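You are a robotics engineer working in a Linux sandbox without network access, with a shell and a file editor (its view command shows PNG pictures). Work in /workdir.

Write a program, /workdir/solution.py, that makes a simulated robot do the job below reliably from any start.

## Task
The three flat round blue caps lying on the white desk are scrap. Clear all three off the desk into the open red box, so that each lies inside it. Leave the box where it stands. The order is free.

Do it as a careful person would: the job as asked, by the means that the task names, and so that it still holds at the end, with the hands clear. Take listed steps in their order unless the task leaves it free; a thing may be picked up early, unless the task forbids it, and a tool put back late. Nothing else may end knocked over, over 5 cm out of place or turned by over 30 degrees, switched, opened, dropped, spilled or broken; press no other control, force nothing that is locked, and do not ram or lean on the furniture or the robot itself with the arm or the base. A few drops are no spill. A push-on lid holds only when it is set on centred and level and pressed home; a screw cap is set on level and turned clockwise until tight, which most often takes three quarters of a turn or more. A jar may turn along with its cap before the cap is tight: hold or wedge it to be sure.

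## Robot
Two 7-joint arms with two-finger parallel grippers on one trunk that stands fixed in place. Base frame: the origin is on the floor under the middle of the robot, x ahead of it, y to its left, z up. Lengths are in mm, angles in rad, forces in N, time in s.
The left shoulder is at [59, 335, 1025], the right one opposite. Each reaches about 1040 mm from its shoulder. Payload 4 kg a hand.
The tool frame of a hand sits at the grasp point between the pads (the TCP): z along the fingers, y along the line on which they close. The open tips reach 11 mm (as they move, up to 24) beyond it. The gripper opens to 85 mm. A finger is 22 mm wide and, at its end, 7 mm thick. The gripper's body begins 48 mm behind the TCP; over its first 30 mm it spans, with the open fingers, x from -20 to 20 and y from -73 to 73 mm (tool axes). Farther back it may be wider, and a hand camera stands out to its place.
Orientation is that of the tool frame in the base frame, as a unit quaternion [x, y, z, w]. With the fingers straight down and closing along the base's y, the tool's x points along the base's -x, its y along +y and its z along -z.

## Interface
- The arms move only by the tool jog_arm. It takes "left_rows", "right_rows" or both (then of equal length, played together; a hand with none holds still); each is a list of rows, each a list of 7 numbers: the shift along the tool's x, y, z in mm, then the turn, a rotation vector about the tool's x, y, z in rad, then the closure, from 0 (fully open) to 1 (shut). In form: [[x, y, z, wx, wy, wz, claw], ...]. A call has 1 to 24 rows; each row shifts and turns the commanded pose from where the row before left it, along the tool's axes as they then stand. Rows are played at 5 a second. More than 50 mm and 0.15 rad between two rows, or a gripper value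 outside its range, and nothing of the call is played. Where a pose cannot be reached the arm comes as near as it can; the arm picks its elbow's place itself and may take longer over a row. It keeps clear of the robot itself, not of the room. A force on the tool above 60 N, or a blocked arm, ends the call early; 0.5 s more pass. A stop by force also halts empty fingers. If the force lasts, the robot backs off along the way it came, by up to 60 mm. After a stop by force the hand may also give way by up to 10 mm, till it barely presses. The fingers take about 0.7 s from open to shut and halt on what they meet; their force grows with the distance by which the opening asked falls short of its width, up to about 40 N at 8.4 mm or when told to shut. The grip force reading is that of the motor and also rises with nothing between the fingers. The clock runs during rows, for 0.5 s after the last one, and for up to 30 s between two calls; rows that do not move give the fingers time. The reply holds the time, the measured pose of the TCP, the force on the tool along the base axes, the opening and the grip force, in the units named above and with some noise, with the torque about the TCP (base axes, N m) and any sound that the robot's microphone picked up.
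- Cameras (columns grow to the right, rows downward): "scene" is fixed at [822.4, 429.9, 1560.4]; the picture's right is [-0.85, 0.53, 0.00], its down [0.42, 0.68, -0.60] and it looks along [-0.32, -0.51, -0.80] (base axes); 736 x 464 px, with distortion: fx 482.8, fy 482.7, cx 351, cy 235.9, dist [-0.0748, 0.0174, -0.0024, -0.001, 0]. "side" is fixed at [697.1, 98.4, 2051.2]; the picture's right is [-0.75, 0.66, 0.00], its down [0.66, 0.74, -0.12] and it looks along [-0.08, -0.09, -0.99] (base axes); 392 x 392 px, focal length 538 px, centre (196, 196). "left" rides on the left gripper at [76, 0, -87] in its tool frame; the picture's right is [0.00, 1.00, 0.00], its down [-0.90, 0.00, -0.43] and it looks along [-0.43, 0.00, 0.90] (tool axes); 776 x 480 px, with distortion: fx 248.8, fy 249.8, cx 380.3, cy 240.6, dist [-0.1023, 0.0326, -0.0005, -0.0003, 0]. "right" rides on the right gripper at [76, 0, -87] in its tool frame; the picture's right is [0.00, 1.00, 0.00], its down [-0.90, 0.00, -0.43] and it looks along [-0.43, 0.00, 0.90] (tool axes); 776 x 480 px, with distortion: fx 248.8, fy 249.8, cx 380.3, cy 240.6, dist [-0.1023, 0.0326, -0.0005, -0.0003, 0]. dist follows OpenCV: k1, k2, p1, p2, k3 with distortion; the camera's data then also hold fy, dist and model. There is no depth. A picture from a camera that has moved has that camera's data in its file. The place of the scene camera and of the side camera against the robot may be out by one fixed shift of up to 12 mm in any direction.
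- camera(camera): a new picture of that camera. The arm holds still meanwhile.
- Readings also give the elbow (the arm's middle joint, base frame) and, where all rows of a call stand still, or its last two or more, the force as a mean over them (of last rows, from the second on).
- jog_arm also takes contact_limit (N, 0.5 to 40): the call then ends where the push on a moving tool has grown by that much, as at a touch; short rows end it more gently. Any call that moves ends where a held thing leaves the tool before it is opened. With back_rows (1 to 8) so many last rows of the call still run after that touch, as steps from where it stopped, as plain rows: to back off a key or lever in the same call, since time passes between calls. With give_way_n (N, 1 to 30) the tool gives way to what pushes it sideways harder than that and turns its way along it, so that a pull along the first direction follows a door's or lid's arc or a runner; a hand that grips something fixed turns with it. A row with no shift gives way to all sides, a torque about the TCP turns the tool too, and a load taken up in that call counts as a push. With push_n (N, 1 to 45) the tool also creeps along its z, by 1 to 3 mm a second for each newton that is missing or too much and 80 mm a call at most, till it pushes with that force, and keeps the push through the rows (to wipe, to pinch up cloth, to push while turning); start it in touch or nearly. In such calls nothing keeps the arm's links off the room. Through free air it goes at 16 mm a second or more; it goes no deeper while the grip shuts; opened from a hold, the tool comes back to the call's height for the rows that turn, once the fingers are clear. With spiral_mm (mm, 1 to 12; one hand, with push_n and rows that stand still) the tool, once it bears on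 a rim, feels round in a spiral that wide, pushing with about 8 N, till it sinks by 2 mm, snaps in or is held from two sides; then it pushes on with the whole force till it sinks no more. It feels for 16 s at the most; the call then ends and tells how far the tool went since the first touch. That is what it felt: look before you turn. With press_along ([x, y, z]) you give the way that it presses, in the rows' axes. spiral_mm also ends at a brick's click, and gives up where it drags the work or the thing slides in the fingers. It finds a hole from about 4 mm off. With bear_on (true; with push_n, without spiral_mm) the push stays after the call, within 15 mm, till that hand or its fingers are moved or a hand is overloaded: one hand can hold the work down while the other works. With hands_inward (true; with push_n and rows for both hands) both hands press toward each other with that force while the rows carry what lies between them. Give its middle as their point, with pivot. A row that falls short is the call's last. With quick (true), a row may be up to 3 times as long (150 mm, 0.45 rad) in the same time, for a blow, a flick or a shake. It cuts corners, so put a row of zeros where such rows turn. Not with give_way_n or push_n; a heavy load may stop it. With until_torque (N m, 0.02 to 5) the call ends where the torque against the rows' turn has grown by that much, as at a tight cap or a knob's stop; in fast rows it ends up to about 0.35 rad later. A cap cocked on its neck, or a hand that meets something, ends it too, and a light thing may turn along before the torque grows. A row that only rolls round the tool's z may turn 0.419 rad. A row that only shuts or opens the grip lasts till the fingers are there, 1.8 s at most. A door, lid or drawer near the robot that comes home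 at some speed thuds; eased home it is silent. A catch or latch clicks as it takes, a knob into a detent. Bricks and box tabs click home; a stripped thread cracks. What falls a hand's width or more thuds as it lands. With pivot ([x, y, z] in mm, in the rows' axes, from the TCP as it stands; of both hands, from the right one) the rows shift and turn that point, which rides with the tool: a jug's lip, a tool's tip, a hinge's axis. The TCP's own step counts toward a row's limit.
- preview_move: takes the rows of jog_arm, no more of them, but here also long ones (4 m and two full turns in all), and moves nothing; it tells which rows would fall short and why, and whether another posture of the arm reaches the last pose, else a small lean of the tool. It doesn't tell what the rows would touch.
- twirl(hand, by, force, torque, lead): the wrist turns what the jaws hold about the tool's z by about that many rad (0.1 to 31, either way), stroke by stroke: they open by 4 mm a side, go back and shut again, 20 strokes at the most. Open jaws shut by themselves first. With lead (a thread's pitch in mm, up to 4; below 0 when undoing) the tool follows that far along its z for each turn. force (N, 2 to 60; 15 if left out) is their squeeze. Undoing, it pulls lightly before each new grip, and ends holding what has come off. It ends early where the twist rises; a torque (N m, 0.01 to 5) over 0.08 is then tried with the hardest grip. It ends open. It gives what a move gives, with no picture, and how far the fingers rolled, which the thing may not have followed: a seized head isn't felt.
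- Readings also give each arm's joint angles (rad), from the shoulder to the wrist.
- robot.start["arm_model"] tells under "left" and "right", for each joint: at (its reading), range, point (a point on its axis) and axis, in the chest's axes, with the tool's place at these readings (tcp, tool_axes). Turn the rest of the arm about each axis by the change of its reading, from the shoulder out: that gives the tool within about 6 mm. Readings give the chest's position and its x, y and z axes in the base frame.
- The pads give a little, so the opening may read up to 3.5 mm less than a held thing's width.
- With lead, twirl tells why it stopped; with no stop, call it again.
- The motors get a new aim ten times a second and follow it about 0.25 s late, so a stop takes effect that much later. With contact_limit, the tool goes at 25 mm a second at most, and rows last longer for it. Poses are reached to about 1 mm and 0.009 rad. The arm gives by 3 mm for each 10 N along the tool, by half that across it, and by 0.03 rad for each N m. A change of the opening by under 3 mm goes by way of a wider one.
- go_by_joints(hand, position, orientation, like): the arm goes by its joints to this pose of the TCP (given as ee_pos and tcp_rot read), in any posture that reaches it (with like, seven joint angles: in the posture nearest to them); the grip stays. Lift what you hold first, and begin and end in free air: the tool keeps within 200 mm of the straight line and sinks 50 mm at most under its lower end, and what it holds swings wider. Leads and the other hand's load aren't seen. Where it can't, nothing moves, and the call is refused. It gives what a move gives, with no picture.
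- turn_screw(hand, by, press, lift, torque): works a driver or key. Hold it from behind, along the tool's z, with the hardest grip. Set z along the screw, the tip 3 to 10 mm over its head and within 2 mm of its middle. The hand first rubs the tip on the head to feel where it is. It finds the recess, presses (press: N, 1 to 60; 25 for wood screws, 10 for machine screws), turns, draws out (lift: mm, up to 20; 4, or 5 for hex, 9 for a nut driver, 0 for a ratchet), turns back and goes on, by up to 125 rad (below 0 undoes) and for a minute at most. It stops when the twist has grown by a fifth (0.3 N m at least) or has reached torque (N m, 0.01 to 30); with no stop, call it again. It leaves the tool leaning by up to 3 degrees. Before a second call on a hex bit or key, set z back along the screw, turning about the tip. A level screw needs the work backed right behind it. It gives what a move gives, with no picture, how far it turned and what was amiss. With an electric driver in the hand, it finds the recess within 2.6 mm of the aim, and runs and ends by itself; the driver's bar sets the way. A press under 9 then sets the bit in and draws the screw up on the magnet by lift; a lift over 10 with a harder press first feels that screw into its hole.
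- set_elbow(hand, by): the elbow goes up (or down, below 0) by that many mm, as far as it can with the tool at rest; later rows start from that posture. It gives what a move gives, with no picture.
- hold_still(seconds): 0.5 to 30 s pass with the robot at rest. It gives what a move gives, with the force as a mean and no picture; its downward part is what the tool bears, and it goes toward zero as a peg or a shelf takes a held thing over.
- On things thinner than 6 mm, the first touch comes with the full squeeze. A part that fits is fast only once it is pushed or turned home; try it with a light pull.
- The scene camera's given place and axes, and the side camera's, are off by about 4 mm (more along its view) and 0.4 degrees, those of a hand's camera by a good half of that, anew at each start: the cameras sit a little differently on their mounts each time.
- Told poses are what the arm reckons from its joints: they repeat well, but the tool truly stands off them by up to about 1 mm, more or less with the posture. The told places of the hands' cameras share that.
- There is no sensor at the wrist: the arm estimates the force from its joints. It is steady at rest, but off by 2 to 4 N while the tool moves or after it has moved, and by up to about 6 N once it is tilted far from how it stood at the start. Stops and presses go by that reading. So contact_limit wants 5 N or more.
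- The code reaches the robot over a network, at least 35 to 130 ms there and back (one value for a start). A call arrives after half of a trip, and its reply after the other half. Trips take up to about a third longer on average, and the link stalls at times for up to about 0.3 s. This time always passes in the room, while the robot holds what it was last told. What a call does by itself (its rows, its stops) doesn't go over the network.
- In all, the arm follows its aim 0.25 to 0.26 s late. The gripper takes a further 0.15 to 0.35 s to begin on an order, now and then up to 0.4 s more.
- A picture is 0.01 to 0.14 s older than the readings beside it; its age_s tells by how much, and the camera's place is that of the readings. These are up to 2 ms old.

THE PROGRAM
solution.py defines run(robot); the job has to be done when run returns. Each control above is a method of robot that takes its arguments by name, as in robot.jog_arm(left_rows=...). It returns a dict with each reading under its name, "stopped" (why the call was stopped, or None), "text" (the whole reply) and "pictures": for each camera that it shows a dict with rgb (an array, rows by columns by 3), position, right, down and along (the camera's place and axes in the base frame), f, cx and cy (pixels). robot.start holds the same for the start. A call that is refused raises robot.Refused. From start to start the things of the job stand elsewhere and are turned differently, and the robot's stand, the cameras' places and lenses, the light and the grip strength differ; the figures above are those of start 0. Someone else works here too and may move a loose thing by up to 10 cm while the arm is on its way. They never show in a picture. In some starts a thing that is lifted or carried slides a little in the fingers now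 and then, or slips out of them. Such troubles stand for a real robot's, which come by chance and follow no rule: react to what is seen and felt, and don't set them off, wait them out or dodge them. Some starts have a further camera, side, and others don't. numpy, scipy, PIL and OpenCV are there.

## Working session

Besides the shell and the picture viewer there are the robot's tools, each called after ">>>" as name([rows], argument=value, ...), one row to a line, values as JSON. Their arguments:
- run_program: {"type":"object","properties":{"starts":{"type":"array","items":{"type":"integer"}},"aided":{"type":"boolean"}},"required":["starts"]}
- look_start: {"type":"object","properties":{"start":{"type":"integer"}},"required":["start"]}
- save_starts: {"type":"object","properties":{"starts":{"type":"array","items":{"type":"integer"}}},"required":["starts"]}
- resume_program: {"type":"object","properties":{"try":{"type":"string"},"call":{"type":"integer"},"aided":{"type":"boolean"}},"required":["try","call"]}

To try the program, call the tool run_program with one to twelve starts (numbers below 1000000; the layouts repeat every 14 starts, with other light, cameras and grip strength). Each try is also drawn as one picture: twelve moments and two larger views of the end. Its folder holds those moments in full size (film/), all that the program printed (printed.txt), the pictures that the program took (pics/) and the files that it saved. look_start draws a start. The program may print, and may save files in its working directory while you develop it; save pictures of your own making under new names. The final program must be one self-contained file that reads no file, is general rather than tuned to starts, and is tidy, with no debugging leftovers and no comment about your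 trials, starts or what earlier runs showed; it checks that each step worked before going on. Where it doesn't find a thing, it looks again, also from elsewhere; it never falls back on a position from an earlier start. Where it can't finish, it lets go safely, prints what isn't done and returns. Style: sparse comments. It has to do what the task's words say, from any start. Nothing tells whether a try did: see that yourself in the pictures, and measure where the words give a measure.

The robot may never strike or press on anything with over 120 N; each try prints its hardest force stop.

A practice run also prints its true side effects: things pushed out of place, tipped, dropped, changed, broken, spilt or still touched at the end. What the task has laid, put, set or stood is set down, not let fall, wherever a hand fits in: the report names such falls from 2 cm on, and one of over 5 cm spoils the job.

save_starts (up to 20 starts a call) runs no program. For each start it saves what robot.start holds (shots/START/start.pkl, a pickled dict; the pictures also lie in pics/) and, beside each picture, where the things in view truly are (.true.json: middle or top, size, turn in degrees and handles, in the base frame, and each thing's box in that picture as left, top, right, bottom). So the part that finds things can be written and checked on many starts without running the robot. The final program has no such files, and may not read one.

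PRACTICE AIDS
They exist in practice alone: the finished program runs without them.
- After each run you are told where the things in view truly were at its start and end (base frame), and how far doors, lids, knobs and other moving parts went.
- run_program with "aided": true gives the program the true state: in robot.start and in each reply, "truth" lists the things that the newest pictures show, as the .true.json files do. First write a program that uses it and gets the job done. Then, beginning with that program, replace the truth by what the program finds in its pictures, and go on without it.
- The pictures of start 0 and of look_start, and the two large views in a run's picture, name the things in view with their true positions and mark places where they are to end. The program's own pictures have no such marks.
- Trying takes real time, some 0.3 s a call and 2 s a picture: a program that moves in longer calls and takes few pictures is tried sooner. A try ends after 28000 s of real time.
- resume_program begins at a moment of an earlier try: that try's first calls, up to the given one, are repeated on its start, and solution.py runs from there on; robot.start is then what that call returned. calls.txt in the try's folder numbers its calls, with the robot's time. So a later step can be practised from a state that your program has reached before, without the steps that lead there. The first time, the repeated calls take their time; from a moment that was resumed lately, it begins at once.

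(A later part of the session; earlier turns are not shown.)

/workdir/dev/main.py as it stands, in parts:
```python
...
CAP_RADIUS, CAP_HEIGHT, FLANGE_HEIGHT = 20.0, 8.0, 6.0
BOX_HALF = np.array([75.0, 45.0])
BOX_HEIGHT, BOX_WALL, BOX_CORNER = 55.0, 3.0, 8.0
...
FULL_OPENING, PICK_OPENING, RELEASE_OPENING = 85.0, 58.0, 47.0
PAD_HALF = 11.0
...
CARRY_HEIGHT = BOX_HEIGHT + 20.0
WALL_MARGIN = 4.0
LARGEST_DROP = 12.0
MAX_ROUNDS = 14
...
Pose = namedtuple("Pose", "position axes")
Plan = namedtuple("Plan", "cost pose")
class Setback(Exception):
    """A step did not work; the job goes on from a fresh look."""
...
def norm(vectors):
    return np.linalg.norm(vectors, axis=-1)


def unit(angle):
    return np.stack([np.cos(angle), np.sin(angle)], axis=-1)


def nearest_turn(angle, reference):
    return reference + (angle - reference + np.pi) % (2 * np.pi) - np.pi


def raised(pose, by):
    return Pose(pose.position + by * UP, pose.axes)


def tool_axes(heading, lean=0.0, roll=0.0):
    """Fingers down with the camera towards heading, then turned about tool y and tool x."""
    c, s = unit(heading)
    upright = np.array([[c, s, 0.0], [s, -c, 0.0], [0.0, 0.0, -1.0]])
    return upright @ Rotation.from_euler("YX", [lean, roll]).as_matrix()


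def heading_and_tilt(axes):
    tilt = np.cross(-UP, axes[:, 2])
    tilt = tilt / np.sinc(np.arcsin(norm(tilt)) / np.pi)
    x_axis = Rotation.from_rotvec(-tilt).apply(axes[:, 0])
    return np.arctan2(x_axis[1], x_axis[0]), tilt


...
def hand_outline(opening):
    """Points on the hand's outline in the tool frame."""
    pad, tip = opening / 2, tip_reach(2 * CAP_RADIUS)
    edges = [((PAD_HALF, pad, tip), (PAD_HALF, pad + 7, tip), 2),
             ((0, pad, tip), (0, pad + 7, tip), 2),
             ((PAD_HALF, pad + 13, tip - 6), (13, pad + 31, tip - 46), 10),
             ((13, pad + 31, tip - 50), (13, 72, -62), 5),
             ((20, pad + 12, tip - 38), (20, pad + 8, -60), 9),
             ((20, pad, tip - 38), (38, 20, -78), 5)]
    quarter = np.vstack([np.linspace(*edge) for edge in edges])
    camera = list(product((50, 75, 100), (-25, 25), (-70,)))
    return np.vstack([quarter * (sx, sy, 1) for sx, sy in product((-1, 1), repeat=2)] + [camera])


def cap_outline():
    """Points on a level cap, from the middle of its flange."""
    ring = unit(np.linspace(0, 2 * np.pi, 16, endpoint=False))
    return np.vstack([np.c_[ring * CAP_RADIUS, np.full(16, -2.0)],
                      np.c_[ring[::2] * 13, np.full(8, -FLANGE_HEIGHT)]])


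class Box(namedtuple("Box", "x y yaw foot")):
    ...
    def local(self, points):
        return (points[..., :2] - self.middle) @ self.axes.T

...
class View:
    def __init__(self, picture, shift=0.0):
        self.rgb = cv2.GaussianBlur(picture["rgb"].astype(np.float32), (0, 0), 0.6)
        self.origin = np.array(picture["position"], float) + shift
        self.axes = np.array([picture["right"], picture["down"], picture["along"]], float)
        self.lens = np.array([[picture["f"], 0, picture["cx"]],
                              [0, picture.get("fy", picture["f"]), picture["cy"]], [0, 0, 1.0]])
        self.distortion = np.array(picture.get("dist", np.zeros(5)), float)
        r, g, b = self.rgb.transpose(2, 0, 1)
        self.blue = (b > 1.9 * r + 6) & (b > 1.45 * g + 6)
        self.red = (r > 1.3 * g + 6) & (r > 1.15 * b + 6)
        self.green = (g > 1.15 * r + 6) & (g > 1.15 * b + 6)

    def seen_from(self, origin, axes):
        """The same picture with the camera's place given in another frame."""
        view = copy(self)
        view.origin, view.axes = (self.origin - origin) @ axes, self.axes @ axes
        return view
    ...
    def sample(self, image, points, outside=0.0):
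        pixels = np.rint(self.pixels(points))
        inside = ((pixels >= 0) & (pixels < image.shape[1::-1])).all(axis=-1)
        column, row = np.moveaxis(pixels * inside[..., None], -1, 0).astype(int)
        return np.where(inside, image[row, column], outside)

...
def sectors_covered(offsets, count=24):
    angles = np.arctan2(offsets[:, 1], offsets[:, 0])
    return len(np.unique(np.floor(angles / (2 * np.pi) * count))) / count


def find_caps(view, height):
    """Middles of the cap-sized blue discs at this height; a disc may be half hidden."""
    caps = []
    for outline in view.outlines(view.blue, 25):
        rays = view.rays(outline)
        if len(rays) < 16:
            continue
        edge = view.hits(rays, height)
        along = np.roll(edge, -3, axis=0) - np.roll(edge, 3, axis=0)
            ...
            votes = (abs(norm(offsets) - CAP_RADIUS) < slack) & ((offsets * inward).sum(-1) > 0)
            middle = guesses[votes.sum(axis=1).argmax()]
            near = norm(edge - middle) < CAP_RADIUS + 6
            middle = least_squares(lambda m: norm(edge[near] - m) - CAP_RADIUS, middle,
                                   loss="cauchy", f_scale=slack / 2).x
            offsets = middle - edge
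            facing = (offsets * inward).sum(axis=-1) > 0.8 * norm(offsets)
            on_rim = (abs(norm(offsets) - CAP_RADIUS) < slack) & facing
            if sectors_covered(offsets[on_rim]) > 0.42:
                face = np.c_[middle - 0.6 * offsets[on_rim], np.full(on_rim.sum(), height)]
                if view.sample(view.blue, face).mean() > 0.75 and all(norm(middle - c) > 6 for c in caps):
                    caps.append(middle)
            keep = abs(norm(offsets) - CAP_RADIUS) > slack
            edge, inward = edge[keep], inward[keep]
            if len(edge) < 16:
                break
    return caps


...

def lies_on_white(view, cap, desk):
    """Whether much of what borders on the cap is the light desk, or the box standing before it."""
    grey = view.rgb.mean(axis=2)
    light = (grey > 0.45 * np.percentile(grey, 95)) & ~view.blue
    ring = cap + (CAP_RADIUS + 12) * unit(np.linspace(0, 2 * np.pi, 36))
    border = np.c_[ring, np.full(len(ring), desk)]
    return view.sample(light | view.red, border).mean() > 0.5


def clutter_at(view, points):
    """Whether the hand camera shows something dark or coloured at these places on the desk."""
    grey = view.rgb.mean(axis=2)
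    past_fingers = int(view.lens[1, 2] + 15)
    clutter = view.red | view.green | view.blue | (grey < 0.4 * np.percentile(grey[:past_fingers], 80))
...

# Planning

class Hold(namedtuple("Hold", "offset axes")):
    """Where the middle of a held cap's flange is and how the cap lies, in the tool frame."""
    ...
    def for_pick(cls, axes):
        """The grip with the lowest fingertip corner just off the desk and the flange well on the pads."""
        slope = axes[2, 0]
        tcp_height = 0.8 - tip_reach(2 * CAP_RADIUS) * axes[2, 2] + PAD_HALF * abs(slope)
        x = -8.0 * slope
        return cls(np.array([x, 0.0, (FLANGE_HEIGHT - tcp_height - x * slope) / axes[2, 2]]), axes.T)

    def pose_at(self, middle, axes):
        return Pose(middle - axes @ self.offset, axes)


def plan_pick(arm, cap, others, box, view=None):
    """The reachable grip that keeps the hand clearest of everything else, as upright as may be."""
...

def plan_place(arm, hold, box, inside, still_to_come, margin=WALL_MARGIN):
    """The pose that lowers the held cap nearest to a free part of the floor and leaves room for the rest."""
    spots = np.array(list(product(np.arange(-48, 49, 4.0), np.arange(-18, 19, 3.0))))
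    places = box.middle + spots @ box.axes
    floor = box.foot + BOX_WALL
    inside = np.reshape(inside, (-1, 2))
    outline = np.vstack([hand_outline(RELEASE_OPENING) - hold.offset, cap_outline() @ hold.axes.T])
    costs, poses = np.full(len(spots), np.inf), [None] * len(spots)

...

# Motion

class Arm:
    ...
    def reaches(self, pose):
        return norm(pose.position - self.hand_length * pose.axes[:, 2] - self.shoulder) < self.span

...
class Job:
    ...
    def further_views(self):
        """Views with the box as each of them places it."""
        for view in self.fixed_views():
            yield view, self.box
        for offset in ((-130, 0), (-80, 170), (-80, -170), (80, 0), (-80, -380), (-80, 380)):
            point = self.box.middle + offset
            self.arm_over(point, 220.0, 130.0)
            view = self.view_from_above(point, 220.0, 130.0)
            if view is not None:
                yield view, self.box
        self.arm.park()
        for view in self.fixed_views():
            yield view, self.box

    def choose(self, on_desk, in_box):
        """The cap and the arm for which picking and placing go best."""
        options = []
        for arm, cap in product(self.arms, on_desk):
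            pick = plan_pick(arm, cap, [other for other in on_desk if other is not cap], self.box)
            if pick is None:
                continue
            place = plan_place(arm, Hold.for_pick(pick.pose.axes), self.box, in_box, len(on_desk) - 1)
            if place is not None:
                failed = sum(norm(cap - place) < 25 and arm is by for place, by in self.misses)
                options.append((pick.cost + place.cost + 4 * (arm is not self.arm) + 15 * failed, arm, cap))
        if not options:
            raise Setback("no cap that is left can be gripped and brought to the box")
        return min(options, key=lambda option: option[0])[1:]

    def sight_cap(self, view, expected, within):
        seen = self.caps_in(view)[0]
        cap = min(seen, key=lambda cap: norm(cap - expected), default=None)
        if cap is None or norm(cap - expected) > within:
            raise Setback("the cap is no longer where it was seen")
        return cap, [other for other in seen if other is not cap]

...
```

View /workdir/dev/a.png

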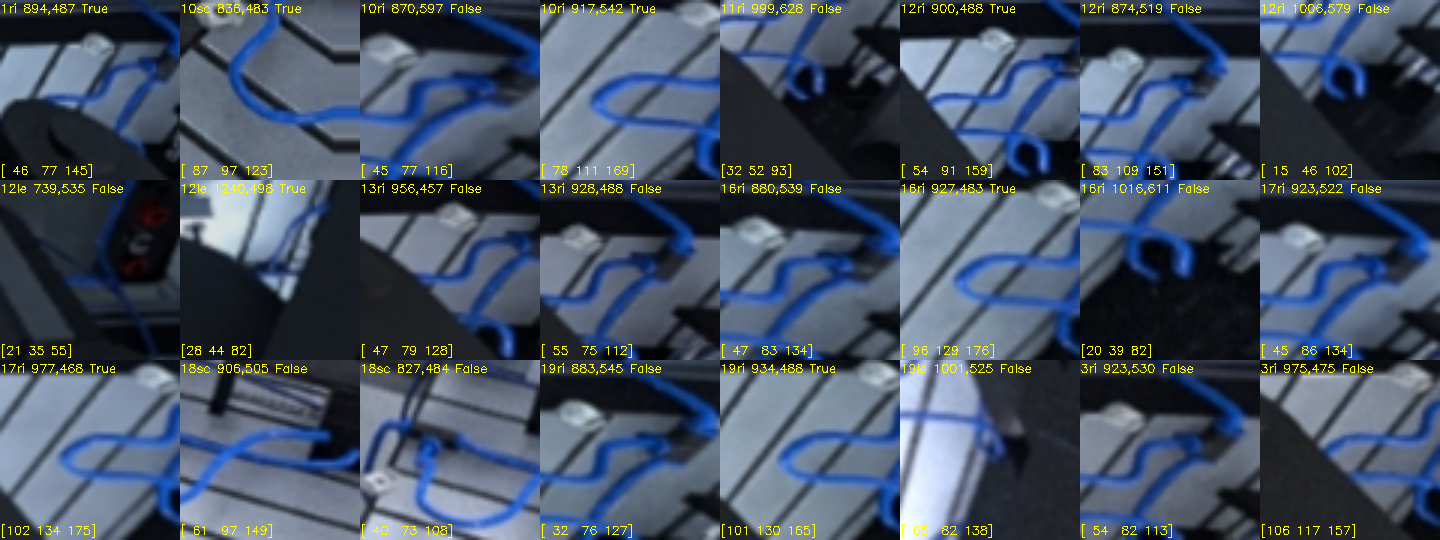

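```bash
cd /workdir; python3 - <<'EOF'
s=open('dev/main.py').read()
def rep(a,b):
    global s
    assert s.count(a)==1,(s.count(a),a)
    s=s.replace(a,b)
rep('''             ((PAD_HALF, pad + 13, tip - 6), (13, pad + 31, tip - 46), 10),
''','''             ((PAD_HALF, pad + 13, tip - 6), (PAD_HALF, pad + 13, tip - 33), 7),
             ((13, pad + 13, tip - 37), (13, pad + 31, tip - 46), 7),
''')
rep('''            if sectors_covered(offsets[on_rim]) > 0.42:
                face = np.c_[middle - 0.6 * offsets[on_rim], np.full(on_rim.sum(), height)]
                if view.sample(view.blue, face).mean() > 0.75 and all(norm(middle - c) > 6 for c in caps):
                    caps.append(middle)
''','''            if (sectors_covered(offsets[on_rim]) > 0.42 and is_filled(view, middle, height)
                    and all(norm(middle - cap) > 6 for cap in caps)):
                caps.append(middle)
''')
rep('''def find_caps(''','''def circles(middle, radii, height):
    ring = unit(np.linspace(0, 2 * np.pi, 36, endpoint=False))
    points = np.vstack([middle + radius * ring for radius in radii])
    return np.c_[points, np.full(len(points), height)]


def is_filled(view, middle, height):
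    """Whether a disc is blue all over, but for what the box or the dark hand hides of it."""
    face = circles(middle, (9, 13, 16), height)
    blue = view.sample(view.blue, face).mean()
    hidden = view.sample(view.red | view.dark, face, outside=1.0).mean()
    return blue > 0.85 or (blue > 0.42 and view.sample(view.light, face).mean() < 0.12 and hidden > 0.1)


def find_caps(''')
rep('''        self.green = (g > 1.15 * r + 6) & (g > 1.15 * b + 6)
''','''        green = (g > 1.15 * r + 6) & (g > 1.15 * b + 6)
        grey = self.rgb.mean(axis=2)
        coloured = self.blue | self.red | green
        self.dark = ~coloured & (grey < 0.4 * np.percentile(grey, 95))
        self.light = ~coloured & ~self.dark
''')
a=s.index('def lies_on_white'); b=s.index('# Planning')
s=s[:a]+'''def lies_on_white(view, cap, desk):
    """Whether most of what borders on the cap is the light desk, or the box standing before it."""
    return view.sample(view.light | view.red, circles(cap, (CAP_RADIUS + 12,), desk), outside=0.5).mean() > 0.5


def clutter_at(view, points):
    """Whether a hand camera shows something dark or coloured at these places, the hand itself aside."""
    clutter = ~view.light
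    clutter[int(view.lens[1, 2] + 15):] = False
    return view.sample(clutter, points)


'''+s[b:]
a=s.index('def plan_place'); b=s.index('# Motion')
s=s[:a]+'''def lowest_heights(points, grid, inside, margin):
    """For each spot of the grid, how low over the box floor these points may go; all in the box's axes."""
    rim = BOX_HEIGHT - BOX_WALL + margin - 1 - points[:, 2]
    along, across = [np.where(np.abs(grid[i][:, None] + points[:, i]) > BOX_HALF[i] - BOX_WALL - margin, rim, 0)
                     .max(axis=1) for i in range(2)]
    heights = np.maximum(np.maximum.outer(along, across).ravel(), 1.0 - points[:, 2].min())
    spots = np.stack(np.meshgrid(*grid, indexing="ij"), axis=-1).reshape(-1, 1, 2)
    low = points[points[:, 2] < points[:, 2].min() + CAP_HEIGHT + 1]
    for cap in inside:
        over_cap = ((spots + low[:, :2] - cap) ** 2).sum(axis=-1) < (CAP_RADIUS + 1.5) ** 2
        heights = np.maximum(heights, np.where(over_cap, CAP_HEIGHT + 1.5 - low[:, 2], 0).max(axis=1))
    return heights


def overlap(caps, others):
    return 3 * np.maximum(2 * CAP_RADIUS + 5 - norm(caps[:, None] - others), 0)


def plan_place(arm, hold, box, inside, still_to_come, margin=WALL_MARGIN):
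    """The pose that brings the held cap down to a free part of the floor and leaves room for the rest.

    The hand only fits the box closing along its length, and has to lean over to get at the ends.
    """
    grid = np.arange(-44, 45, 4.0), np.arange(-17.5, 18, 2.5)
    spots = np.array(list(product(*grid)))
    inside = box.local(np.reshape(inside, (-1, 2)))
    outline = np.vstack([hand_outline(RELEASE_OPENING) - hold.offset, cap_outline() @ hold.axes.T])
    bearing = arm.bearing(box.middle)
    headings = [nearest_turn(box.yaw + side + skew, bearing)
                for side in (-np.pi / 2, np.pi / 2) for skew in np.radians((-12, 0, 12))]
    headings = [heading for heading in headings if abs(heading - bearing) < np.radians(110)]

    costs, poses = np.full(len(spots), np.inf), [None] * len(spots)
    for angles in product(headings, np.radians(np.arange(-10, 31, 5)), np.radians(np.arange(-20, 21, 4))):
        axes = tool_axes(*angles)
        points = outline @ axes.T
        heights = lowest_heights(np.c_[points[:, :2] @ box.axes.T, points[:, 2]], grid, inside, margin)
        drop = heights - FLANGE_HEIGHT
        slant = np.arccos(min(1.0, (axes @ hold.axes)[2, 2]))
        cost = drop + 3 * np.maximum(drop - 9, 0) + 5 * slant
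        pose = hold.pose_at(np.c_[box.middle + spots @ box.axes, box.foot + BOX_WALL + heights], axes)
        usable = (drop < LARGEST_DROP) & arm.reaches(pose) & arm.reaches(raised(pose, CARRY_HEIGHT))
        for i in np.flatnonzero(usable & (cost < costs)):
            costs[i], poses[i] = cost[i], Pose(pose.position[i], axes)

    usable = np.flatnonzero(np.isfinite(costs))
    if not len(usable):
        return None
    costs = costs[usable] + overlap(spots[usable], inside).sum(axis=1)
    mutual = overlap(spots[usable], spots[usable])
    if still_to_come == 1:
        costs = costs + 0.9 * (mutual + costs).min(axis=1)
    elif still_to_come > 1:
        costs = costs + 0.9 * np.array([(row[:, None] + row + mutual).min() for row in mutual + costs])
    return Plan(costs.min(), poses[usable[costs.argmin()]])


'''+s[b:]
rep("LARGEST_DROP = 12.0","LARGEST_DROP = 16.0")
rep("((-130, 0), (-80, 170), (-80, -170), (80, 0), (-80, -380), (-80, 380))","((-130, 0), (-100, -170), (-100, 130), (60, 0))")
rep("failed = sum(norm(cap - place) < 25 and arm is by for place, by in self.misses)","failed = sum(norm(cap - spot) < 25 and arm is by for spot, by in self.misses)")
open('dev/main.py','w').write(s)
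EOF
cat > dev/debug.py <<'EOF'


# ---- development logging ----
_run = run
def _wrap(owner, name, show):
    f = owner[name] if isinstance(owner, dict) else getattr(owner, name)
    def g(*a, **k):
        r = f(*a, **k)
        show(r, *a, **k)
        return r
    if isinstance(owner, dict): owner[name] = g
    else: setattr(owner, name, g)
_r = lambda v, n=1: np.round(np.array(v, float), n).tolist()
def _play(r, arm, steps, **k):
    st = arm.job.state; n = arm.name
    print(f"  t={st['clock']} {n} rows={len(steps)} {k or ''} p={st[n+'_ee_pos']} w={st[n+'_gripper_width']} F={st[n+'_contact_force']} q4={st[n+'_joint angles'][3]} q7={st[n+'_joint angles'][6]} el={st[n+'_elbow'][2]} {(r or '')[:90]}", *[l for l in st['text'].split('\n') if 'sound' in l or 'hear' in l or 'thud' in l])
_wrap(Arm, 'play', _play)
_wrap(globals(), 'find_box', lambda r, *a: print('    box', r and _r([r.x, r.y, np.degrees(r.yaw), r.foot])))
_wrap(Job, 'caps_in', lambda r, *a: print('    caps desk', _r(r[0]), 'box', _r(r[1])))
_wrap(Job, 'choose', lambda r, *a: print('CHOOSE', r[0].name, _r(r[1])))
_wrap(Job, 'measure_camera_error', lambda r, j, *a: print('    camerr', _r(j.arm.camera_error), 'desk', _r(j.desk)))
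_wrap(Job, 'checked_hold', lambda r, j, v, h: print('    slid', _r(r.offset - h.offset), 'UNSEEN' if r is h else ''))
def _pl(r, arm, hold, box, inside, n, *m):
    if r and m:
        c = r.pose.position + r.pose.axes @ hold.offset; h, t = heading_and_tilt(r.pose.axes)
        print('PLACE uv', _r(box.local(c)), 'xy', _r(c[:2]), 'drop', _r(c[2] - box.foot - 9), 'h', _r(np.degrees(h), 0), 'tilt', _r(np.degrees(norm(t)), 0), 'inside', _r(box.local(np.reshape(inside, (-1, 2)))))
_wrap(globals(), 'plan_place', _pl)
def _pk(r, arm, cap, others, box, *v):
    if r and v:
        h, t = heading_and_tilt(r.pose.axes); print('PICK', _r(cap), 'cost', _r(r.cost), 'h', _r(np.degrees(h), 0), 'lean', _r(np.degrees(norm(t)), 0))
_wrap(globals(), 'plan_pick', _pk)
import builtins as _b
_log = open('log.txt', 'w')
def print(*a):
    _b.print(*a, file=_log, flush=True)
    if str(a[0]).startswith(('Setback', 'Not done', 'All three', 'The hand')): _b.print(*a)
EOF
cat > dev/build.sh <<'EOF'
cd /workdir; if [ "$1" = final ]; then cp dev/main.py solution.py; else cat dev/main.py dev/debug.py > solution.py; fi
EOF
sh dev/build.sh; python3 dev/t4.py; python3 dev/t3.py | cut -c1-150 | awk '/^[0-9]/{print $1; next}{print}' | sed 's/pick c=/c=/' | cut -c1-120
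```

```text
235 6 [0.0391303  0.10889792 0.18468873 0.3015466 ] [0.35913968 0.39466798 0.44378286 0.49684647] [106.1408844 212.8939209 254.4730835]
0
    left  c=1 h=-36 lean=2 place c=40 uv=[32. 18.] drop=8.4 h=-2 tilt=19 slant=17 dmin=99 t=0.6
    left  c=2 h=-84 lean=3 place c=31 uv=[-28.  18.] drop=8.1 h=14 tilt=31 slant=29 dmin=60 t=0.7
    left  c=42 h=-61 lean=30 place c=17 uv=[ -0. -15.] drop=8.5 h=-0 tilt=11 slant=20 dmin=43 t=0.7
1
    left  c=0 h=-30 lean=0 place c=13 uv=[ -4. -18.] drop=1.0 h=4 tilt=0 slant=0 dmin=99 t=0.8
    left  c=3 h=-43 lean=10 place c=11 uv=[28. 18.] drop=3.7 h=4 tilt=8 slant=13 dmin=47 t=0.9
    left  c=10 h=-35 lean=22 place c=10 uv=[-32.  18.] drop=6.6 h=5 tilt=13 slant=30 dmin=45 t=1.0
2
    right c=3 h=40 lean=10 place c=17 uv=[ -0. -15.] drop=2.8 h=0 tilt=6 slant=6 dmin=99 t=0.9
    right c=0 h=25 lean=0 place c=19 uv=[-32.  18.] drop=8.2 h=1 tilt=16 slant=16 dmin=46 t=1.1
    right c=0 h=25 lean=0 place c=11 uv=[32. 18.] drop=8.9 h=-2 tilt=19 slant=19 dmin=46 t=1.0
3
    right c=2 h=38 lean=7 place c=19 uv=[ 4. 18.] drop=3.3 h=-12 tilt=8 slant=11 dmin=99 t=0.9
    right c=0 h=30 lean=0 place c=19 uv=[-24. -18.] drop=7.9 h=-13 tilt=17 slant=17 dmin=45 t=1.2
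    right c=0 h=18 lean=0 place c=10 uv=[ 32. -17.] drop=8.2 h=-11 tilt=16 slant=16 dmin=45 t=1.0
4
    left  c=1 h=-20 lean=2 place c=12 uv=[  0. -18.] drop=1.5 h=-90 tilt=5 slant=2 dmin=99 t=1.1
    left  c=1 h=-76 lean=0 place c=14 uv=[-32.  15.] drop=6.4 h=-90 tilt=12 slant=12 dmin=46 t=1.4
    right c=1 h=-14 lean=0 place c=7 uv=[32. 15.] drop=6.4 h=90 tilt=12 slant=12 dmin=46 t=1.3
5
    right c=0 h=29 lean=0 place c=15 uv=[ -4. -18.] drop=2.1 h=5 tilt=5 slant=5 dmin=99 t=1.2
    right c=0 h=38 lean=0 place c=13 uv=[24. 17.] drop=4.4 h=5 tilt=8 slant=8 dmin=45 t=1.2
    left  c=0 h=-16 lean=0 place c=11 uv=[-32.  18.] drop=8.6 h=5 tilt=16 slant=16 dmin=45 t=1.1
6
    left  c=4 h=-37 lean=12 place c=30 uv=[32. 18.] drop=6.7 h=-2 tilt=19 slant=12 dmin=99 t=1.1
    left  c=0 h=-20 lean=0 place c=40 uv=[-28.  18.] drop=8.9 h=-10 tilt=19 slant=19 dmin=60 t=1.4
    left  c=0 h=-20 lean=0 place c=35 uv=[ -4. -10.] drop=8.8 h=-0 tilt=11 slant=11 dmin=36 t=1.0
7
    left  c=2 h=-42 lean=7 place c=13 uv=[ -4. -18.] drop=1.6 h=1 tilt=10 slant=2 dmin=99 t=1.0
    left  c=0 h=-24 lean=0 place c=16 uv=[-32.  18.] drop=6.4 h=1 tilt=12 slant=12 dmin=45 t=1.0
    left  c=2 h=-88 lean=0 place c=9 uv=[24. 17.] drop=7.9 h=1 tilt=4 slant=4 dmin=45 t=0.7
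8
    left  c=0 h=-39 lean=0 place c=25 uv=[  4. -18.] drop=6.4 h=0 tilt=12 slant=12 dmin=99 t=1.2
    left  c=0 h=-19 lean=0 place c=19 uv=[-24.  18.] drop=7.9 h=1 tilt=17 slant=17 dmin=45 t=1.3
    left  c=0 h=-37 lean=0 place c=10 uv=[32. 18.] drop=8.2 h=-1 tilt=16 slant=16 dmin=45 t=1.2
9
    right c=0 h=45 lean=0 place c=13 uv=[ -4. -18.] drop=1.0 h=-4 tilt=0 slant=0 dmin=99 t=1.5
    right c=0 h=29 lean=0 place c=13 uv=[24. 18.] drop=4.4 h=-4 tilt=8 slant=8 dmin=45 t=1.6
    right c=1 h=54 lean=0 place c=8 uv=[-32.  17.] drop=6.4 h=-4 tilt=12 slant=12 dmin=45 t=1.2
10
    left  c=0 h=-34 lean=0 place c=13 uv=[ 4. 17.] drop=1.0 h=42 tilt=0 slant=0 dmin=99 t=1.5
    left  c=0 h=-13 lean=0 place c=13 uv=[-24. -18.] drop=4.4 h=42 tilt=8 slant=8 dmin=45 t=1.6
    left  c=0 h=-44 lean=0 place c=8 uv=[ 32. -18.] drop=6.4 h=42 tilt=12 slant=12 dmin=45 t=1.4
11
    left  c=0 h=-36 lean=0 place c=18 uv=[  4. -18.] drop=2.3 h=0 tilt=4 slant=4 dmin=99 t=1.2
    left  c=0 h=-17 lean=0 place c=16 uv=[-24.  18.] drop=6.2 h=1 tilt=13 slant=13 dmin=45 t=1.3
    left  c=0 h=-16 lean=0 place c=9 uv=[32. 18.] drop=7.3 h=-1 tilt=13 slant=13 dmin=45 t=1.1
12
    left  c=2 h=-39 lean=7 place c=11 uv=[ 0. 18.] drop=1.6 h=0 tilt=5 slant=2 dmin=99 t=1.1
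    left  c=0 h=-37 lean=0 place c=14 uv=[-32. -18.] drop=6.4 h=0 tilt=12 slant=12 dmin=47 t=1.3
    left  c=0 h=-25 lean=0 place c=7 uv=[ 32. -18.] drop=6.4 h=0 tilt=12 slant=12 dmin=47 t=1.1
13
    right c=1 h=39 lean=5 place c=20 uv=[ -4. -17.] drop=3.5 h=-7 tilt=8 slant=9 dmin=99 t=1.1
    right c=0 h=13 lean=0 place c=19 uv=[24. 18.] drop=7.9 h=-8 tilt=17 slant=17 dmin=45 t=1.3
    right c=1 h=57 lean=0 place c=10 uv=[-32.  17.] drop=8.2 h=-6 tilt=16 slant=16 dmin=45 t=1.1
```

```bash
cd /workdir; python3 - <<'EOF'
s=open('dev/main.py').read()
a=s.index('    def choose('); b=s.index('    def sight_cap')
s=s[:a]+'''    def choose(self, on_desk, in_box):
        """The hardest cap goes first, while the box has most room, and by the arm that does it best."""
        choices = []
        for cap in on_desk:
            tried = [arm for spot, arm in self.attempts if norm(cap - spot) < 25]
            options = []
            for arm in self.arms:
                pick = plan_pick(arm, cap, [other for other in on_desk if other is not cap], self.box)
                place = pick and plan_place(arm, Hold.for_pick(pick.pose.axes), self.box, in_box, len(on_desk) - 1)
                if place:
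                    options.append((pick.cost + place.cost + 4 * (arm is not self.arm) + 10 * tried.count(arm), arm))
            if options:
                cost, arm = min(options, key=lambda option: option[0])
                choices.append(((len(tried), -cost), arm, cap))
        if not choices:
            raise Setback("no cap that is left can be gripped and brought to the box")
        return min(choices, key=lambda choice: choice[0])[1:]

'''+s[b:]
s=s.replace('self.misses','self.attempts')
open('dev/main.py','w').write(s)
EOF
sh dev/build.sh; python3 dev/t3.py | cut -c1-150 | awk '/^[0-9]/{print $1; next}{print}' | sed 's/pick c=/c=/' | cut -c1-120 | head -28
```

```text
0
    left  c=42 h=-61 lean=30 place c=23 uv=[32. 18.] drop=4.8 h=-2 tilt=19 slant=19 dmin=99 t=0.9
    left  c=2 h=-84 lean=3 place c=31 uv=[-28.  18.] drop=8.1 h=14 tilt=31 slant=29 dmin=60 t=1.0
    left  c=1 h=-36 lean=2 place c=34 uv=[  8. -15.] drop=11.3 h=-1 tilt=17 slant=16 dmin=40 t=1.0
1
    right c=0 h=16 lean=0 place c=18 uv=[ 4. 18.] drop=2.3 h=4 tilt=4 slant=4 dmin=99 t=1.1
    right c=0 h=40 lean=0 place c=16 uv=[-24. -18.] drop=6.2 h=3 tilt=13 slant=13 dmin=45 t=1.1
    right c=0 h=16 lean=0 place c=9 uv=[ 32. -18.] drop=7.3 h=5 tilt=13 slant=13 dmin=45 t=1.1
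2
    left  c=11 h=-57 lean=22 place c=16 uv=[-24.  18.] drop=2.8 h=13 tilt=30 slant=8 dmin=99 t=1.2
    left  c=0 h=-44 lean=0 place c=17 uv=[  4. -18.] drop=6.4 h=0 tilt=12 slant=12 dmin=45 t=1.4
    left  c=0 h=-19 lean=0 place c=10 uv=[32. 18.] drop=8.2 h=-1 tilt=16 slant=16 dmin=45 t=0.9
3
    right c=0 h=30 lean=0 place c=22 uv=[-4. 17.] drop=4.4 h=-12 tilt=8 slant=8 dmin=99 t=1.2
    right c=2 h=38 lean=7 place c=18 uv=[ 24. -18.] drop=4.7 h=-11 tilt=13 slant=8 dmin=45 t=1.3
    right c=0 h=18 lean=0 place c=11 uv=[-32. -17.] drop=8.9 h=-14 tilt=19 slant=19 dmin=45 t=1.1
4
    right c=1 h=-14 lean=0 place c=13 uv=[ -4. -18.] drop=1.0 h=90 tilt=0 slant=0 dmin=99 t=1.5
    left  c=1 h=-20 lean=2 place c=12 uv=[28. 18.] drop=4.4 h=-90 tilt=8 slant=8 dmin=47 t=1.7
    left  c=1 h=-76 lean=0 place c=8 uv=[-32.  17.] drop=6.4 h=-90 tilt=12 slant=12 dmin=45 t=1.3
5
    right c=7 h=38 lean=18 place c=13 uv=[ -4. -18.] drop=1.6 h=-7 tilt=15 slant=3 dmin=99 t=1.2
    right c=0 h=29 lean=0 place c=13 uv=[24. 17.] drop=4.4 h=5 tilt=8 slant=8 dmin=45 t=1.4
    right c=0 h=38 lean=0 place c=8 uv=[-32.  18.] drop=6.4 h=5 tilt=12 slant=12 dmin=45 t=0.9
6
    left  c=0 h=-20 lean=0 place c=49 uv=[-28.  18.] drop=8.9 h=-10 tilt=19 slant=19 dmin=99 t=1.0
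    left  c=0 h=-20 lean=0 place c=42 uv=[  8. -10.] drop=8.8 h=-0 tilt=11 slant=11 dmin=45 t=1.1
    left  c=4 h=-37 lean=12 place c=40 uv=[32. 18.] drop=10.2 h=-2 tilt=23 slant=14 dmin=36 t=1.0
```

>>> run_program(starts=[0,1])

```text
start 0: the program ran to its end; ended at 126 s after 89 calls; force stops 0; side effects: none; picture: runs/004_start0/film.png
truly, at the start (base frame, mm): dispensed cylinder cap middle [631.0, -82.0, 764.0], turned 123.0 degrees; reject box middle [770.0, 50.0, 787.0], turned -90.0 degrees; stray cylinder cap middle [742.0, 164.0, 764.0], turned 68.0 degrees; cylinder cap middle [776.0, -93.0, 764.0], turned -140.0 degrees
truly, at the end (base frame, mm): dispensed cylinder cap middle [792.0, 84.0, 768.0], turned 171.0 degrees; reject box middle [770.0, 50.0, 787.0], turned -90.0 degrees; stray cylinder cap middle [762.0, 50.0, 768.0], turned 152.0 degrees; cylinder cap middle [787.0, 14.0, 768.0], turned -82.0 degrees
truly, parts that move: air shut-off valve turns from 0 (shut) to 90 (open) degrees: 90 at the start, 90 to 90 on the way, 90 at the end; enter key slides from 0 (shut) to 2 (open) mm: -0 at the start, -0 to -0 on the way, -0 at the end; laptop lid turns from 0 (shut) to 130 (open) degrees: 112 at the start, 112 to 112 on the way, 112 at the end
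All three caps lie in the box.

start 1: the program ran to its end; ended at 139 s after 100 calls; force stops 0; side effects: none; picture: runs/004_start1/film.png
truly, at the start (base frame, mm): dispensed cylinder cap middle [731.0, -139.0, 764.0], turned -63.0 degrees; reject box middle [667.0, 51.0, 787.0], turned 94.0 degrees; stray cylinder cap middle [529.0, 61.0, 764.0], turned 85.0 degrees; cylinder cap middle [610.0, -182.0, 764.0], turned 25.0 degrees
truly, at the end (base frame, mm): dispensed cylinder cap middle [651.0, 54.0, 768.0], turned -75.0 degrees; reject box middle [667.0, 51.0, 787.0], turned 94.0 degrees; stray cylinder cap middle [687.0, 25.0, 768.0], turned 48.0 degrees; cylinder cap middle [683.0, 85.0, 768.0], turned 14.0 degrees; emergency stop middle [444.0, 698.0, 888.0], slid to 0.0 (shut 0.0, open 7.0)
truly, parts that move: air shut-off valve turns from 0 (shut) to 90 (open) degrees: 90 at the start, 90 to 90 on the way, 90 at the end; emergency stop slides from 0 (shut) to 7 (open) mm: 0 at the start, 0 to 0 on the way, 0 at the end; enter key slides from 0 (shut) to 2 (open) mm: -0 at the start, -0 to -0 on the way, -0 at the end; laptop lid turns from 0 (shut) to 130 (open) degrees: 112 at the start, 112 to 112 on the way, 112 at the end; pressure knob turns from -90 (shut) to 90 (open) degrees: 90 at the start, 90 to 90 on the way, 90 at the end
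Setback: the cap is no longer where it was seen
All three caps lie in the box.
```

View /workdir/runs/004_start0/film.png

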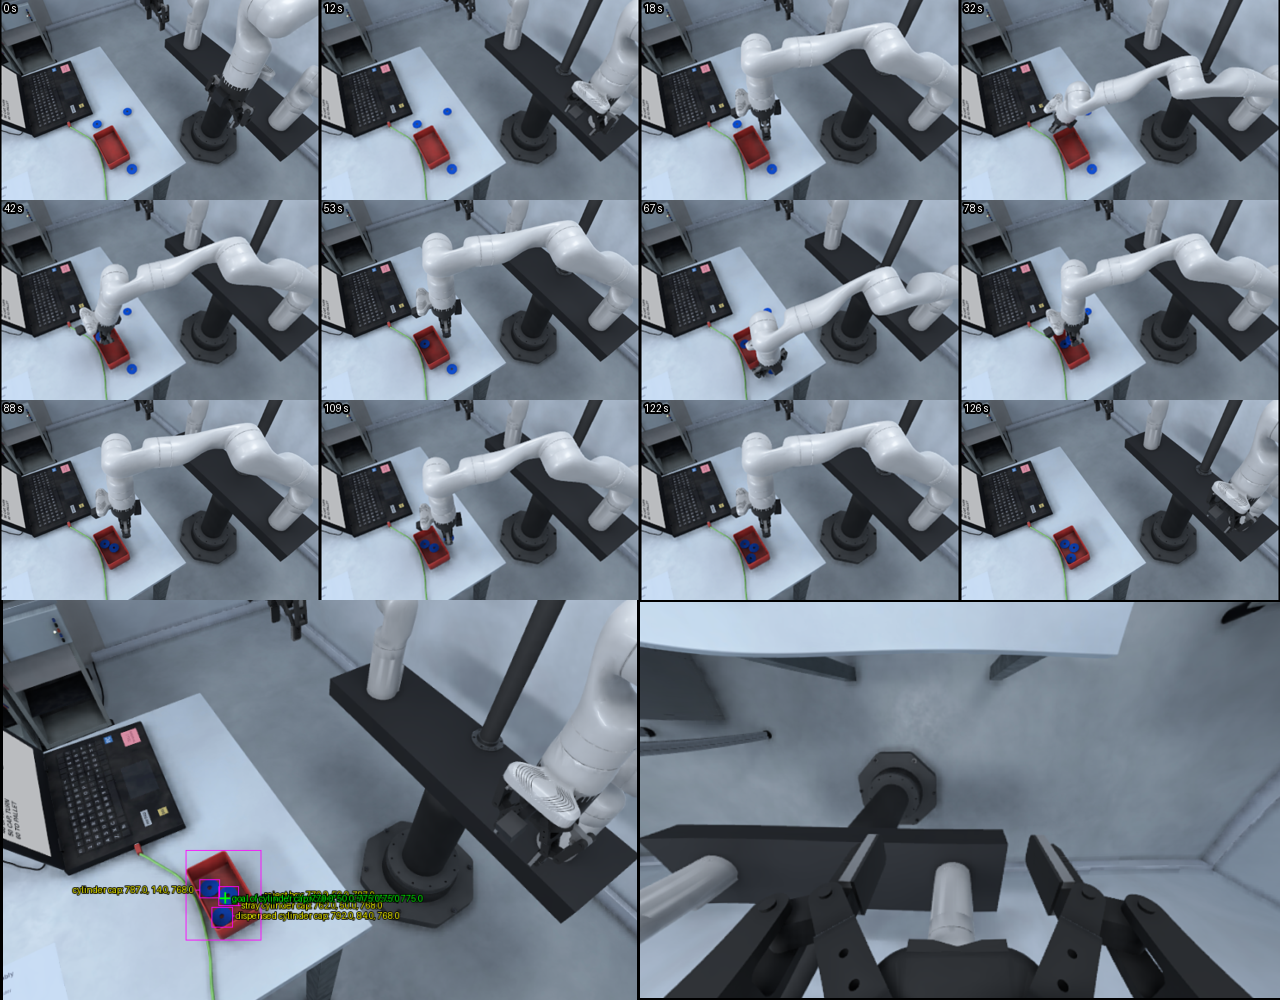

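```bash
cd /workdir; cut -c1-190 runs/004_start0/log.txt | sed 's/stopped in row/STOP/; s/(left hand): the force.*//; s/(right hand): the force.*//' | head -62; echo ......; grep -n -B12 -A8 Setback runs/004_start1/log.txt | cut -c1-150
```

```text
  t=6.3 left rows=25  p=[388.8, 335.3, 1054.4] w=85.1 F=[-0.3, 0.2, -1.3] q4=1.772 q7=0.019 el=1444.9 
  t=12.7 right rows=25  p=[389.1, -334.5, 1053.0] w=85.1 F=[-0.2, 1.2, -0.7] q4=1.766 q7=0.002 el=1444.9 
    box [775.8, 35.6, 90.6, 754.3]
    box [776.2, 45.6, 90.1, 749.2]
  t=16.8 left rows=12  p=[714.0, 62.8, 927.7] w=85.1 F=[-1.0, 0.6, -0.3] q4=0.503 q7=-0.021 el=1232.1 
    box [771.4, 48.3, 89.9, 760.5]
  t=18.1 left rows=1  p=[704.9, 75.8, 933.3] w=85.1 F=[-0.8, 0.1, -0.7] q4=0.487 q7=-0.023 el=1232.1 
    box [771.6, 48.5, 89.8, 760.5]
    caps desk [[777.8, -96.3], [743.8, 163.4], [632.0, -84.3]] box []
    caps desk [[747.1, 154.5], [782.7, -104.7]] box []
CHOOSE left [777.8, -96.3]
  t=21.0 left rows=4  p=[720.3, -61.3, 894.9] w=58.3 F=[-0.2, 1.3, -1.1] q4=0.667 q7=-0.033 el=1234.0 
    caps desk [[777.1, -95.1], [631.5, -83.3]] box []
    box [771.2, 49.1, 90.0, 760.5]
PICK [777.1, -95.1] cost 35.8 h -61.0 lean 30.0
  t=23.3 left rows=5  p=[773.4, -90.3, 861.6] w=58.3 F=[-0.2, -0.5, -1.6] q4=0.564 q7=0.644 el=1177.1 
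    caps desk [[776.5, -94.0]] box []
    box None
  t=26.7 left rows=11 {'contact_limit': 10.0} p=[773.4, -87.0, 800.4] w=58.3 F=[-0.2, -0.1, -0.2] q4=0.609 q7=0.681 el=1150.2 
    caps desk [[776.0, -93.8]] box []
  t=27.8 left rows=1  p=[771.9, -88.0, 795.9] w=58.3 F=[0.1, -1.6, 0.8] q4=0.644 q7=0.679 el=1152.8 
  t=32.1 left rows=23 {'contact_limit': 7.0} p=[772.5, -87.6, 783.6] w=58.3 F=[0.4, 0.0, 1.6] q4=0.644 q7=0.682 el=1146.1 STOP 19 
    caps desk [[775.9, -93.5]] box []
  t=33.2 left rows=1  p=[772.8, -87.3, 786.7] w=58.3 F=[0.7, -0.2, -1.0] q4=0.646 q7=0.681 el=1148.0 
  t=35.3 left rows=2  p=[772.5, -87.5, 786.7] w=39.2 F=[0.0, -1.4, -1.3] q4=0.63 q7=0.681 el=1144.9 
    camerr 1.1 desk 761.2
  t=37.4 left rows=6  p=[771.8, -88.3, 862.4] w=39.2 F=[0.5, 0.0, -1.6] q4=0.572 q7=0.648 el=1179.0 
  t=39.6 left rows=8  p=[701.1, 77.3, 868.9] w=39.2 F=[-1.2, 0.8, 0.8] q4=0.579 q7=-0.023 el=1213.2 
    box [771.5, 49.4, 89.9, 761.2]
    slid [0.1, 0.0, 0.1] 
    caps desk [[631.3, -83.8], [743.6, 165.1]] box []
PLACE uv [-32.0, -17.5] xy [788.9, 17.4] drop 4.8 h -2.0 tilt 19.0 inside []
  t=42.3 left rows=6  p=[788.1, 21.8, 866.5] w=39.2 F=[-1.4, 0.8, -1.2] q4=0.552 q7=-0.332 el=1198.1 
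    box [771.3, 49.7, 90.5, 761.2]
    slid [0.4, 0.0, 0.2] 
  t=45.7 left rows=11 {'contact_limit': 8.0} p=[786.5, 22.4, 805.1] w=39.2 F=[-0.5, 0.7, -0.9] q4=0.668 q7=-0.318 el=1183.0 
  t=47.7 left rows=7 {'contact_limit': 7.0} p=[788.1, 21.7, 795.9] w=39.2 F=[-0.9, 1.3, -0.9] q4=0.641 q7=-0.319 el=1174.1 
  t=49.2 left rows=2  p=[788.3, 21.9, 796.0] w=47.2 F=[-0.6, 0.0, -1.0] q4=0.635 q7=-0.314 el=1173.0 
  t=50.8 left rows=5  p=[788.2, 22.5, 866.4] w=47.2 F=[-0.5, -0.2, -1.4] q4=0.543 q7=-0.326 el=1197.1 
  t=52.5 left rows=4  p=[703.2, 76.4, 935.0] w=58.0 F=[-0.4, 1.1, 0.9] q4=0.517 q7=-0.014 el=1238.0 
    box [772.1, 49.8, 89.9, 761.2]
    caps desk [[744.2, 164.1], [632.5, -82.8]] box [[789.3, 13.7]]
    caps desk [[747.1, 154.8]] box [[793.1, 3.8]]
CHOOSE left [744.2, 164.1]
  t=55.6 left rows=3  p=[670.5, 182.5, 894.5] w=58.0 F=[-0.8, 0.2, -0.4] q4=0.96 q7=-0.028 el=1290.0 
    caps desk [[744.1, 163.4], [631.4, -85.5]] box [[788.8, 12.0]]
    box [771.8, 47.9, 90.0, 761.2]
PICK [744.1, 163.4] cost 2.3 h -84.0 lean 2.0
  t=58.7 left rows=10  p=[744.4, 163.6, 859.3] w=58.0 F=[-0.8, -0.3, 0.4] q4=0.45 q7=1.178 el=1182.9 
    caps desk [[743.9, 163.2]] box []
    box [771.8, 49.1, 89.9, 761.2]
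  t=62.4 left rows=11 {'contact_limit': 10.0} p=[744.0, 164.3, 798.6] w=58.0 F=[-0.6, -0.5, -0.8] q4=0.579 q7=1.161 el=1171.1 
    caps desk [[743.3, 164.4]] box []
  t=63.4 left rows=1  p=[743.9, 165.1, 789.3] w=58.0 F=[-0.8, 0.9, 0.3] q4=0.592 q7=1.159 el=1167.0 
  t=67.0 left rows=15 {'contact_limit': 7.0} p=[744.4, 164.4, 780.7] w=58.3 F=[-1.6, 0.3, 5.1] q4=0.604 q7=1.168 el=1164.0 
    caps desk [[743.4, 164.7]] box []
  t=68.1 left rows=1  p=[743.0, 164.8, 780.6] w=58.3 F=[0.2, -0.4, 1.2] q4=0.613 q7=1.169 el=1166.1 
  t=69.0 left rows=1  p=[742.9, 166.0, 783.4] w=58.0 F=[-0.7, 0.8, -1.7] q4=0.593 q7=1.162 el=1164.0 
  t=70.9 left rows=2  p=[743.0, 165.4, 784.3] w=39.6 F=[-1.2, 0.4, 2.2] q4=0.592 q7=1.162 el=1164.9 
    camerr 0.6 desk 760.7
  t=73.0 left rows=6  p=[743.0, 164.2, 859.2] w=39.6 F=[-0.7, 0.9, -0.5] q4=0.471 q7=1.175 el=1185.9 
  t=75.5 left rows=9  p=[700.8, 78.6, 868.0] w=39.6 F=[0.0, 0.4, 0.1] q4=0.602 q7=-0.021 el=1217.2 
......
43-    caps desk [[530.1, 62.9], [612.3, -184.6]] box [[654.0, 56.1]]
44-    caps desk [[526.2, 77.5], [606.0, -163.0]] box [[647.0, 69.5]]
45-CHOOSE right [530.1, 62.9]
46-  t=57.9 right rows=4  p=[471.5, 14.9, 893.6] w=58.0 F=[0.6, -0.5, -0.2] q4=1.4 q7=-0.222 el=1346.0 
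47-    caps desk [[532.0, 62.7], [615.3, -185.7]] box []
48-    box None
49-PICK [532.0, 62.7] cost 0.0 h 40.0 lean 0.0
50-  t=59.8 right rows=3  p=[532.0, 63.0, 855.8] w=58.0 F=[-1.3, -1.0, -0.9] q4=1.073 q7=-0.175 el=1278.9 
51-    caps desk [[531.0, 61.8], [614.0, -189.4], [613.2, -181.8]] box [[657.7, 53.8]]
52-    box [673.0, 49.5, 93.4, 759.6]
53-  t=63.1 right rows=10 {'contact_limit': 10.0} p=[531.2, 61.9, 797.5] w=58.0 F=[-0.4, -0.5, 0.0] q4=1.152 q7=-0.204 el=1260.0 
54-    caps desk [[614.5, -195.3], [612.7, -181.0]] box [[659.8, 52.2]]
55:Setback: the cap is no longer where it was seen
56-  t=64.7 right rows=4  p=[531.3, 62.3, 857.8] w=58.0 F=[-0.2, -1.4, -0.6] q4=1.096 q7=-0.183 el=1285.0 
57-  t=66.0 right rows=3  p=[609.0, 8.9, 931.5] w=58.0 F=[0.2, -0.4, -0.8] q4=0.768 q7=-0.119 el=1273.0 
58-    box [670.6, 53.0, 93.6, 759.6]
59-    caps desk [[536.7, -18.4], [612.6, -184.3]] box [[654.1, 56.4]]
60-    caps desk [[532.1, -2.3], [606.0, -163.0]] box [[647.0, 69.5]]
61-CHOOSE right [536.7, -18.4]
62-  t=70.0 right rows=4  p=[473.6, -59.2, 892.7] w=58.0 F=[-0.4, -0.2, 0.1] q4=1.559 q7=-0.216 el=1367.9 
63-    caps desk [[538.3, -17.5], [615.2, -184.4]] box []
```

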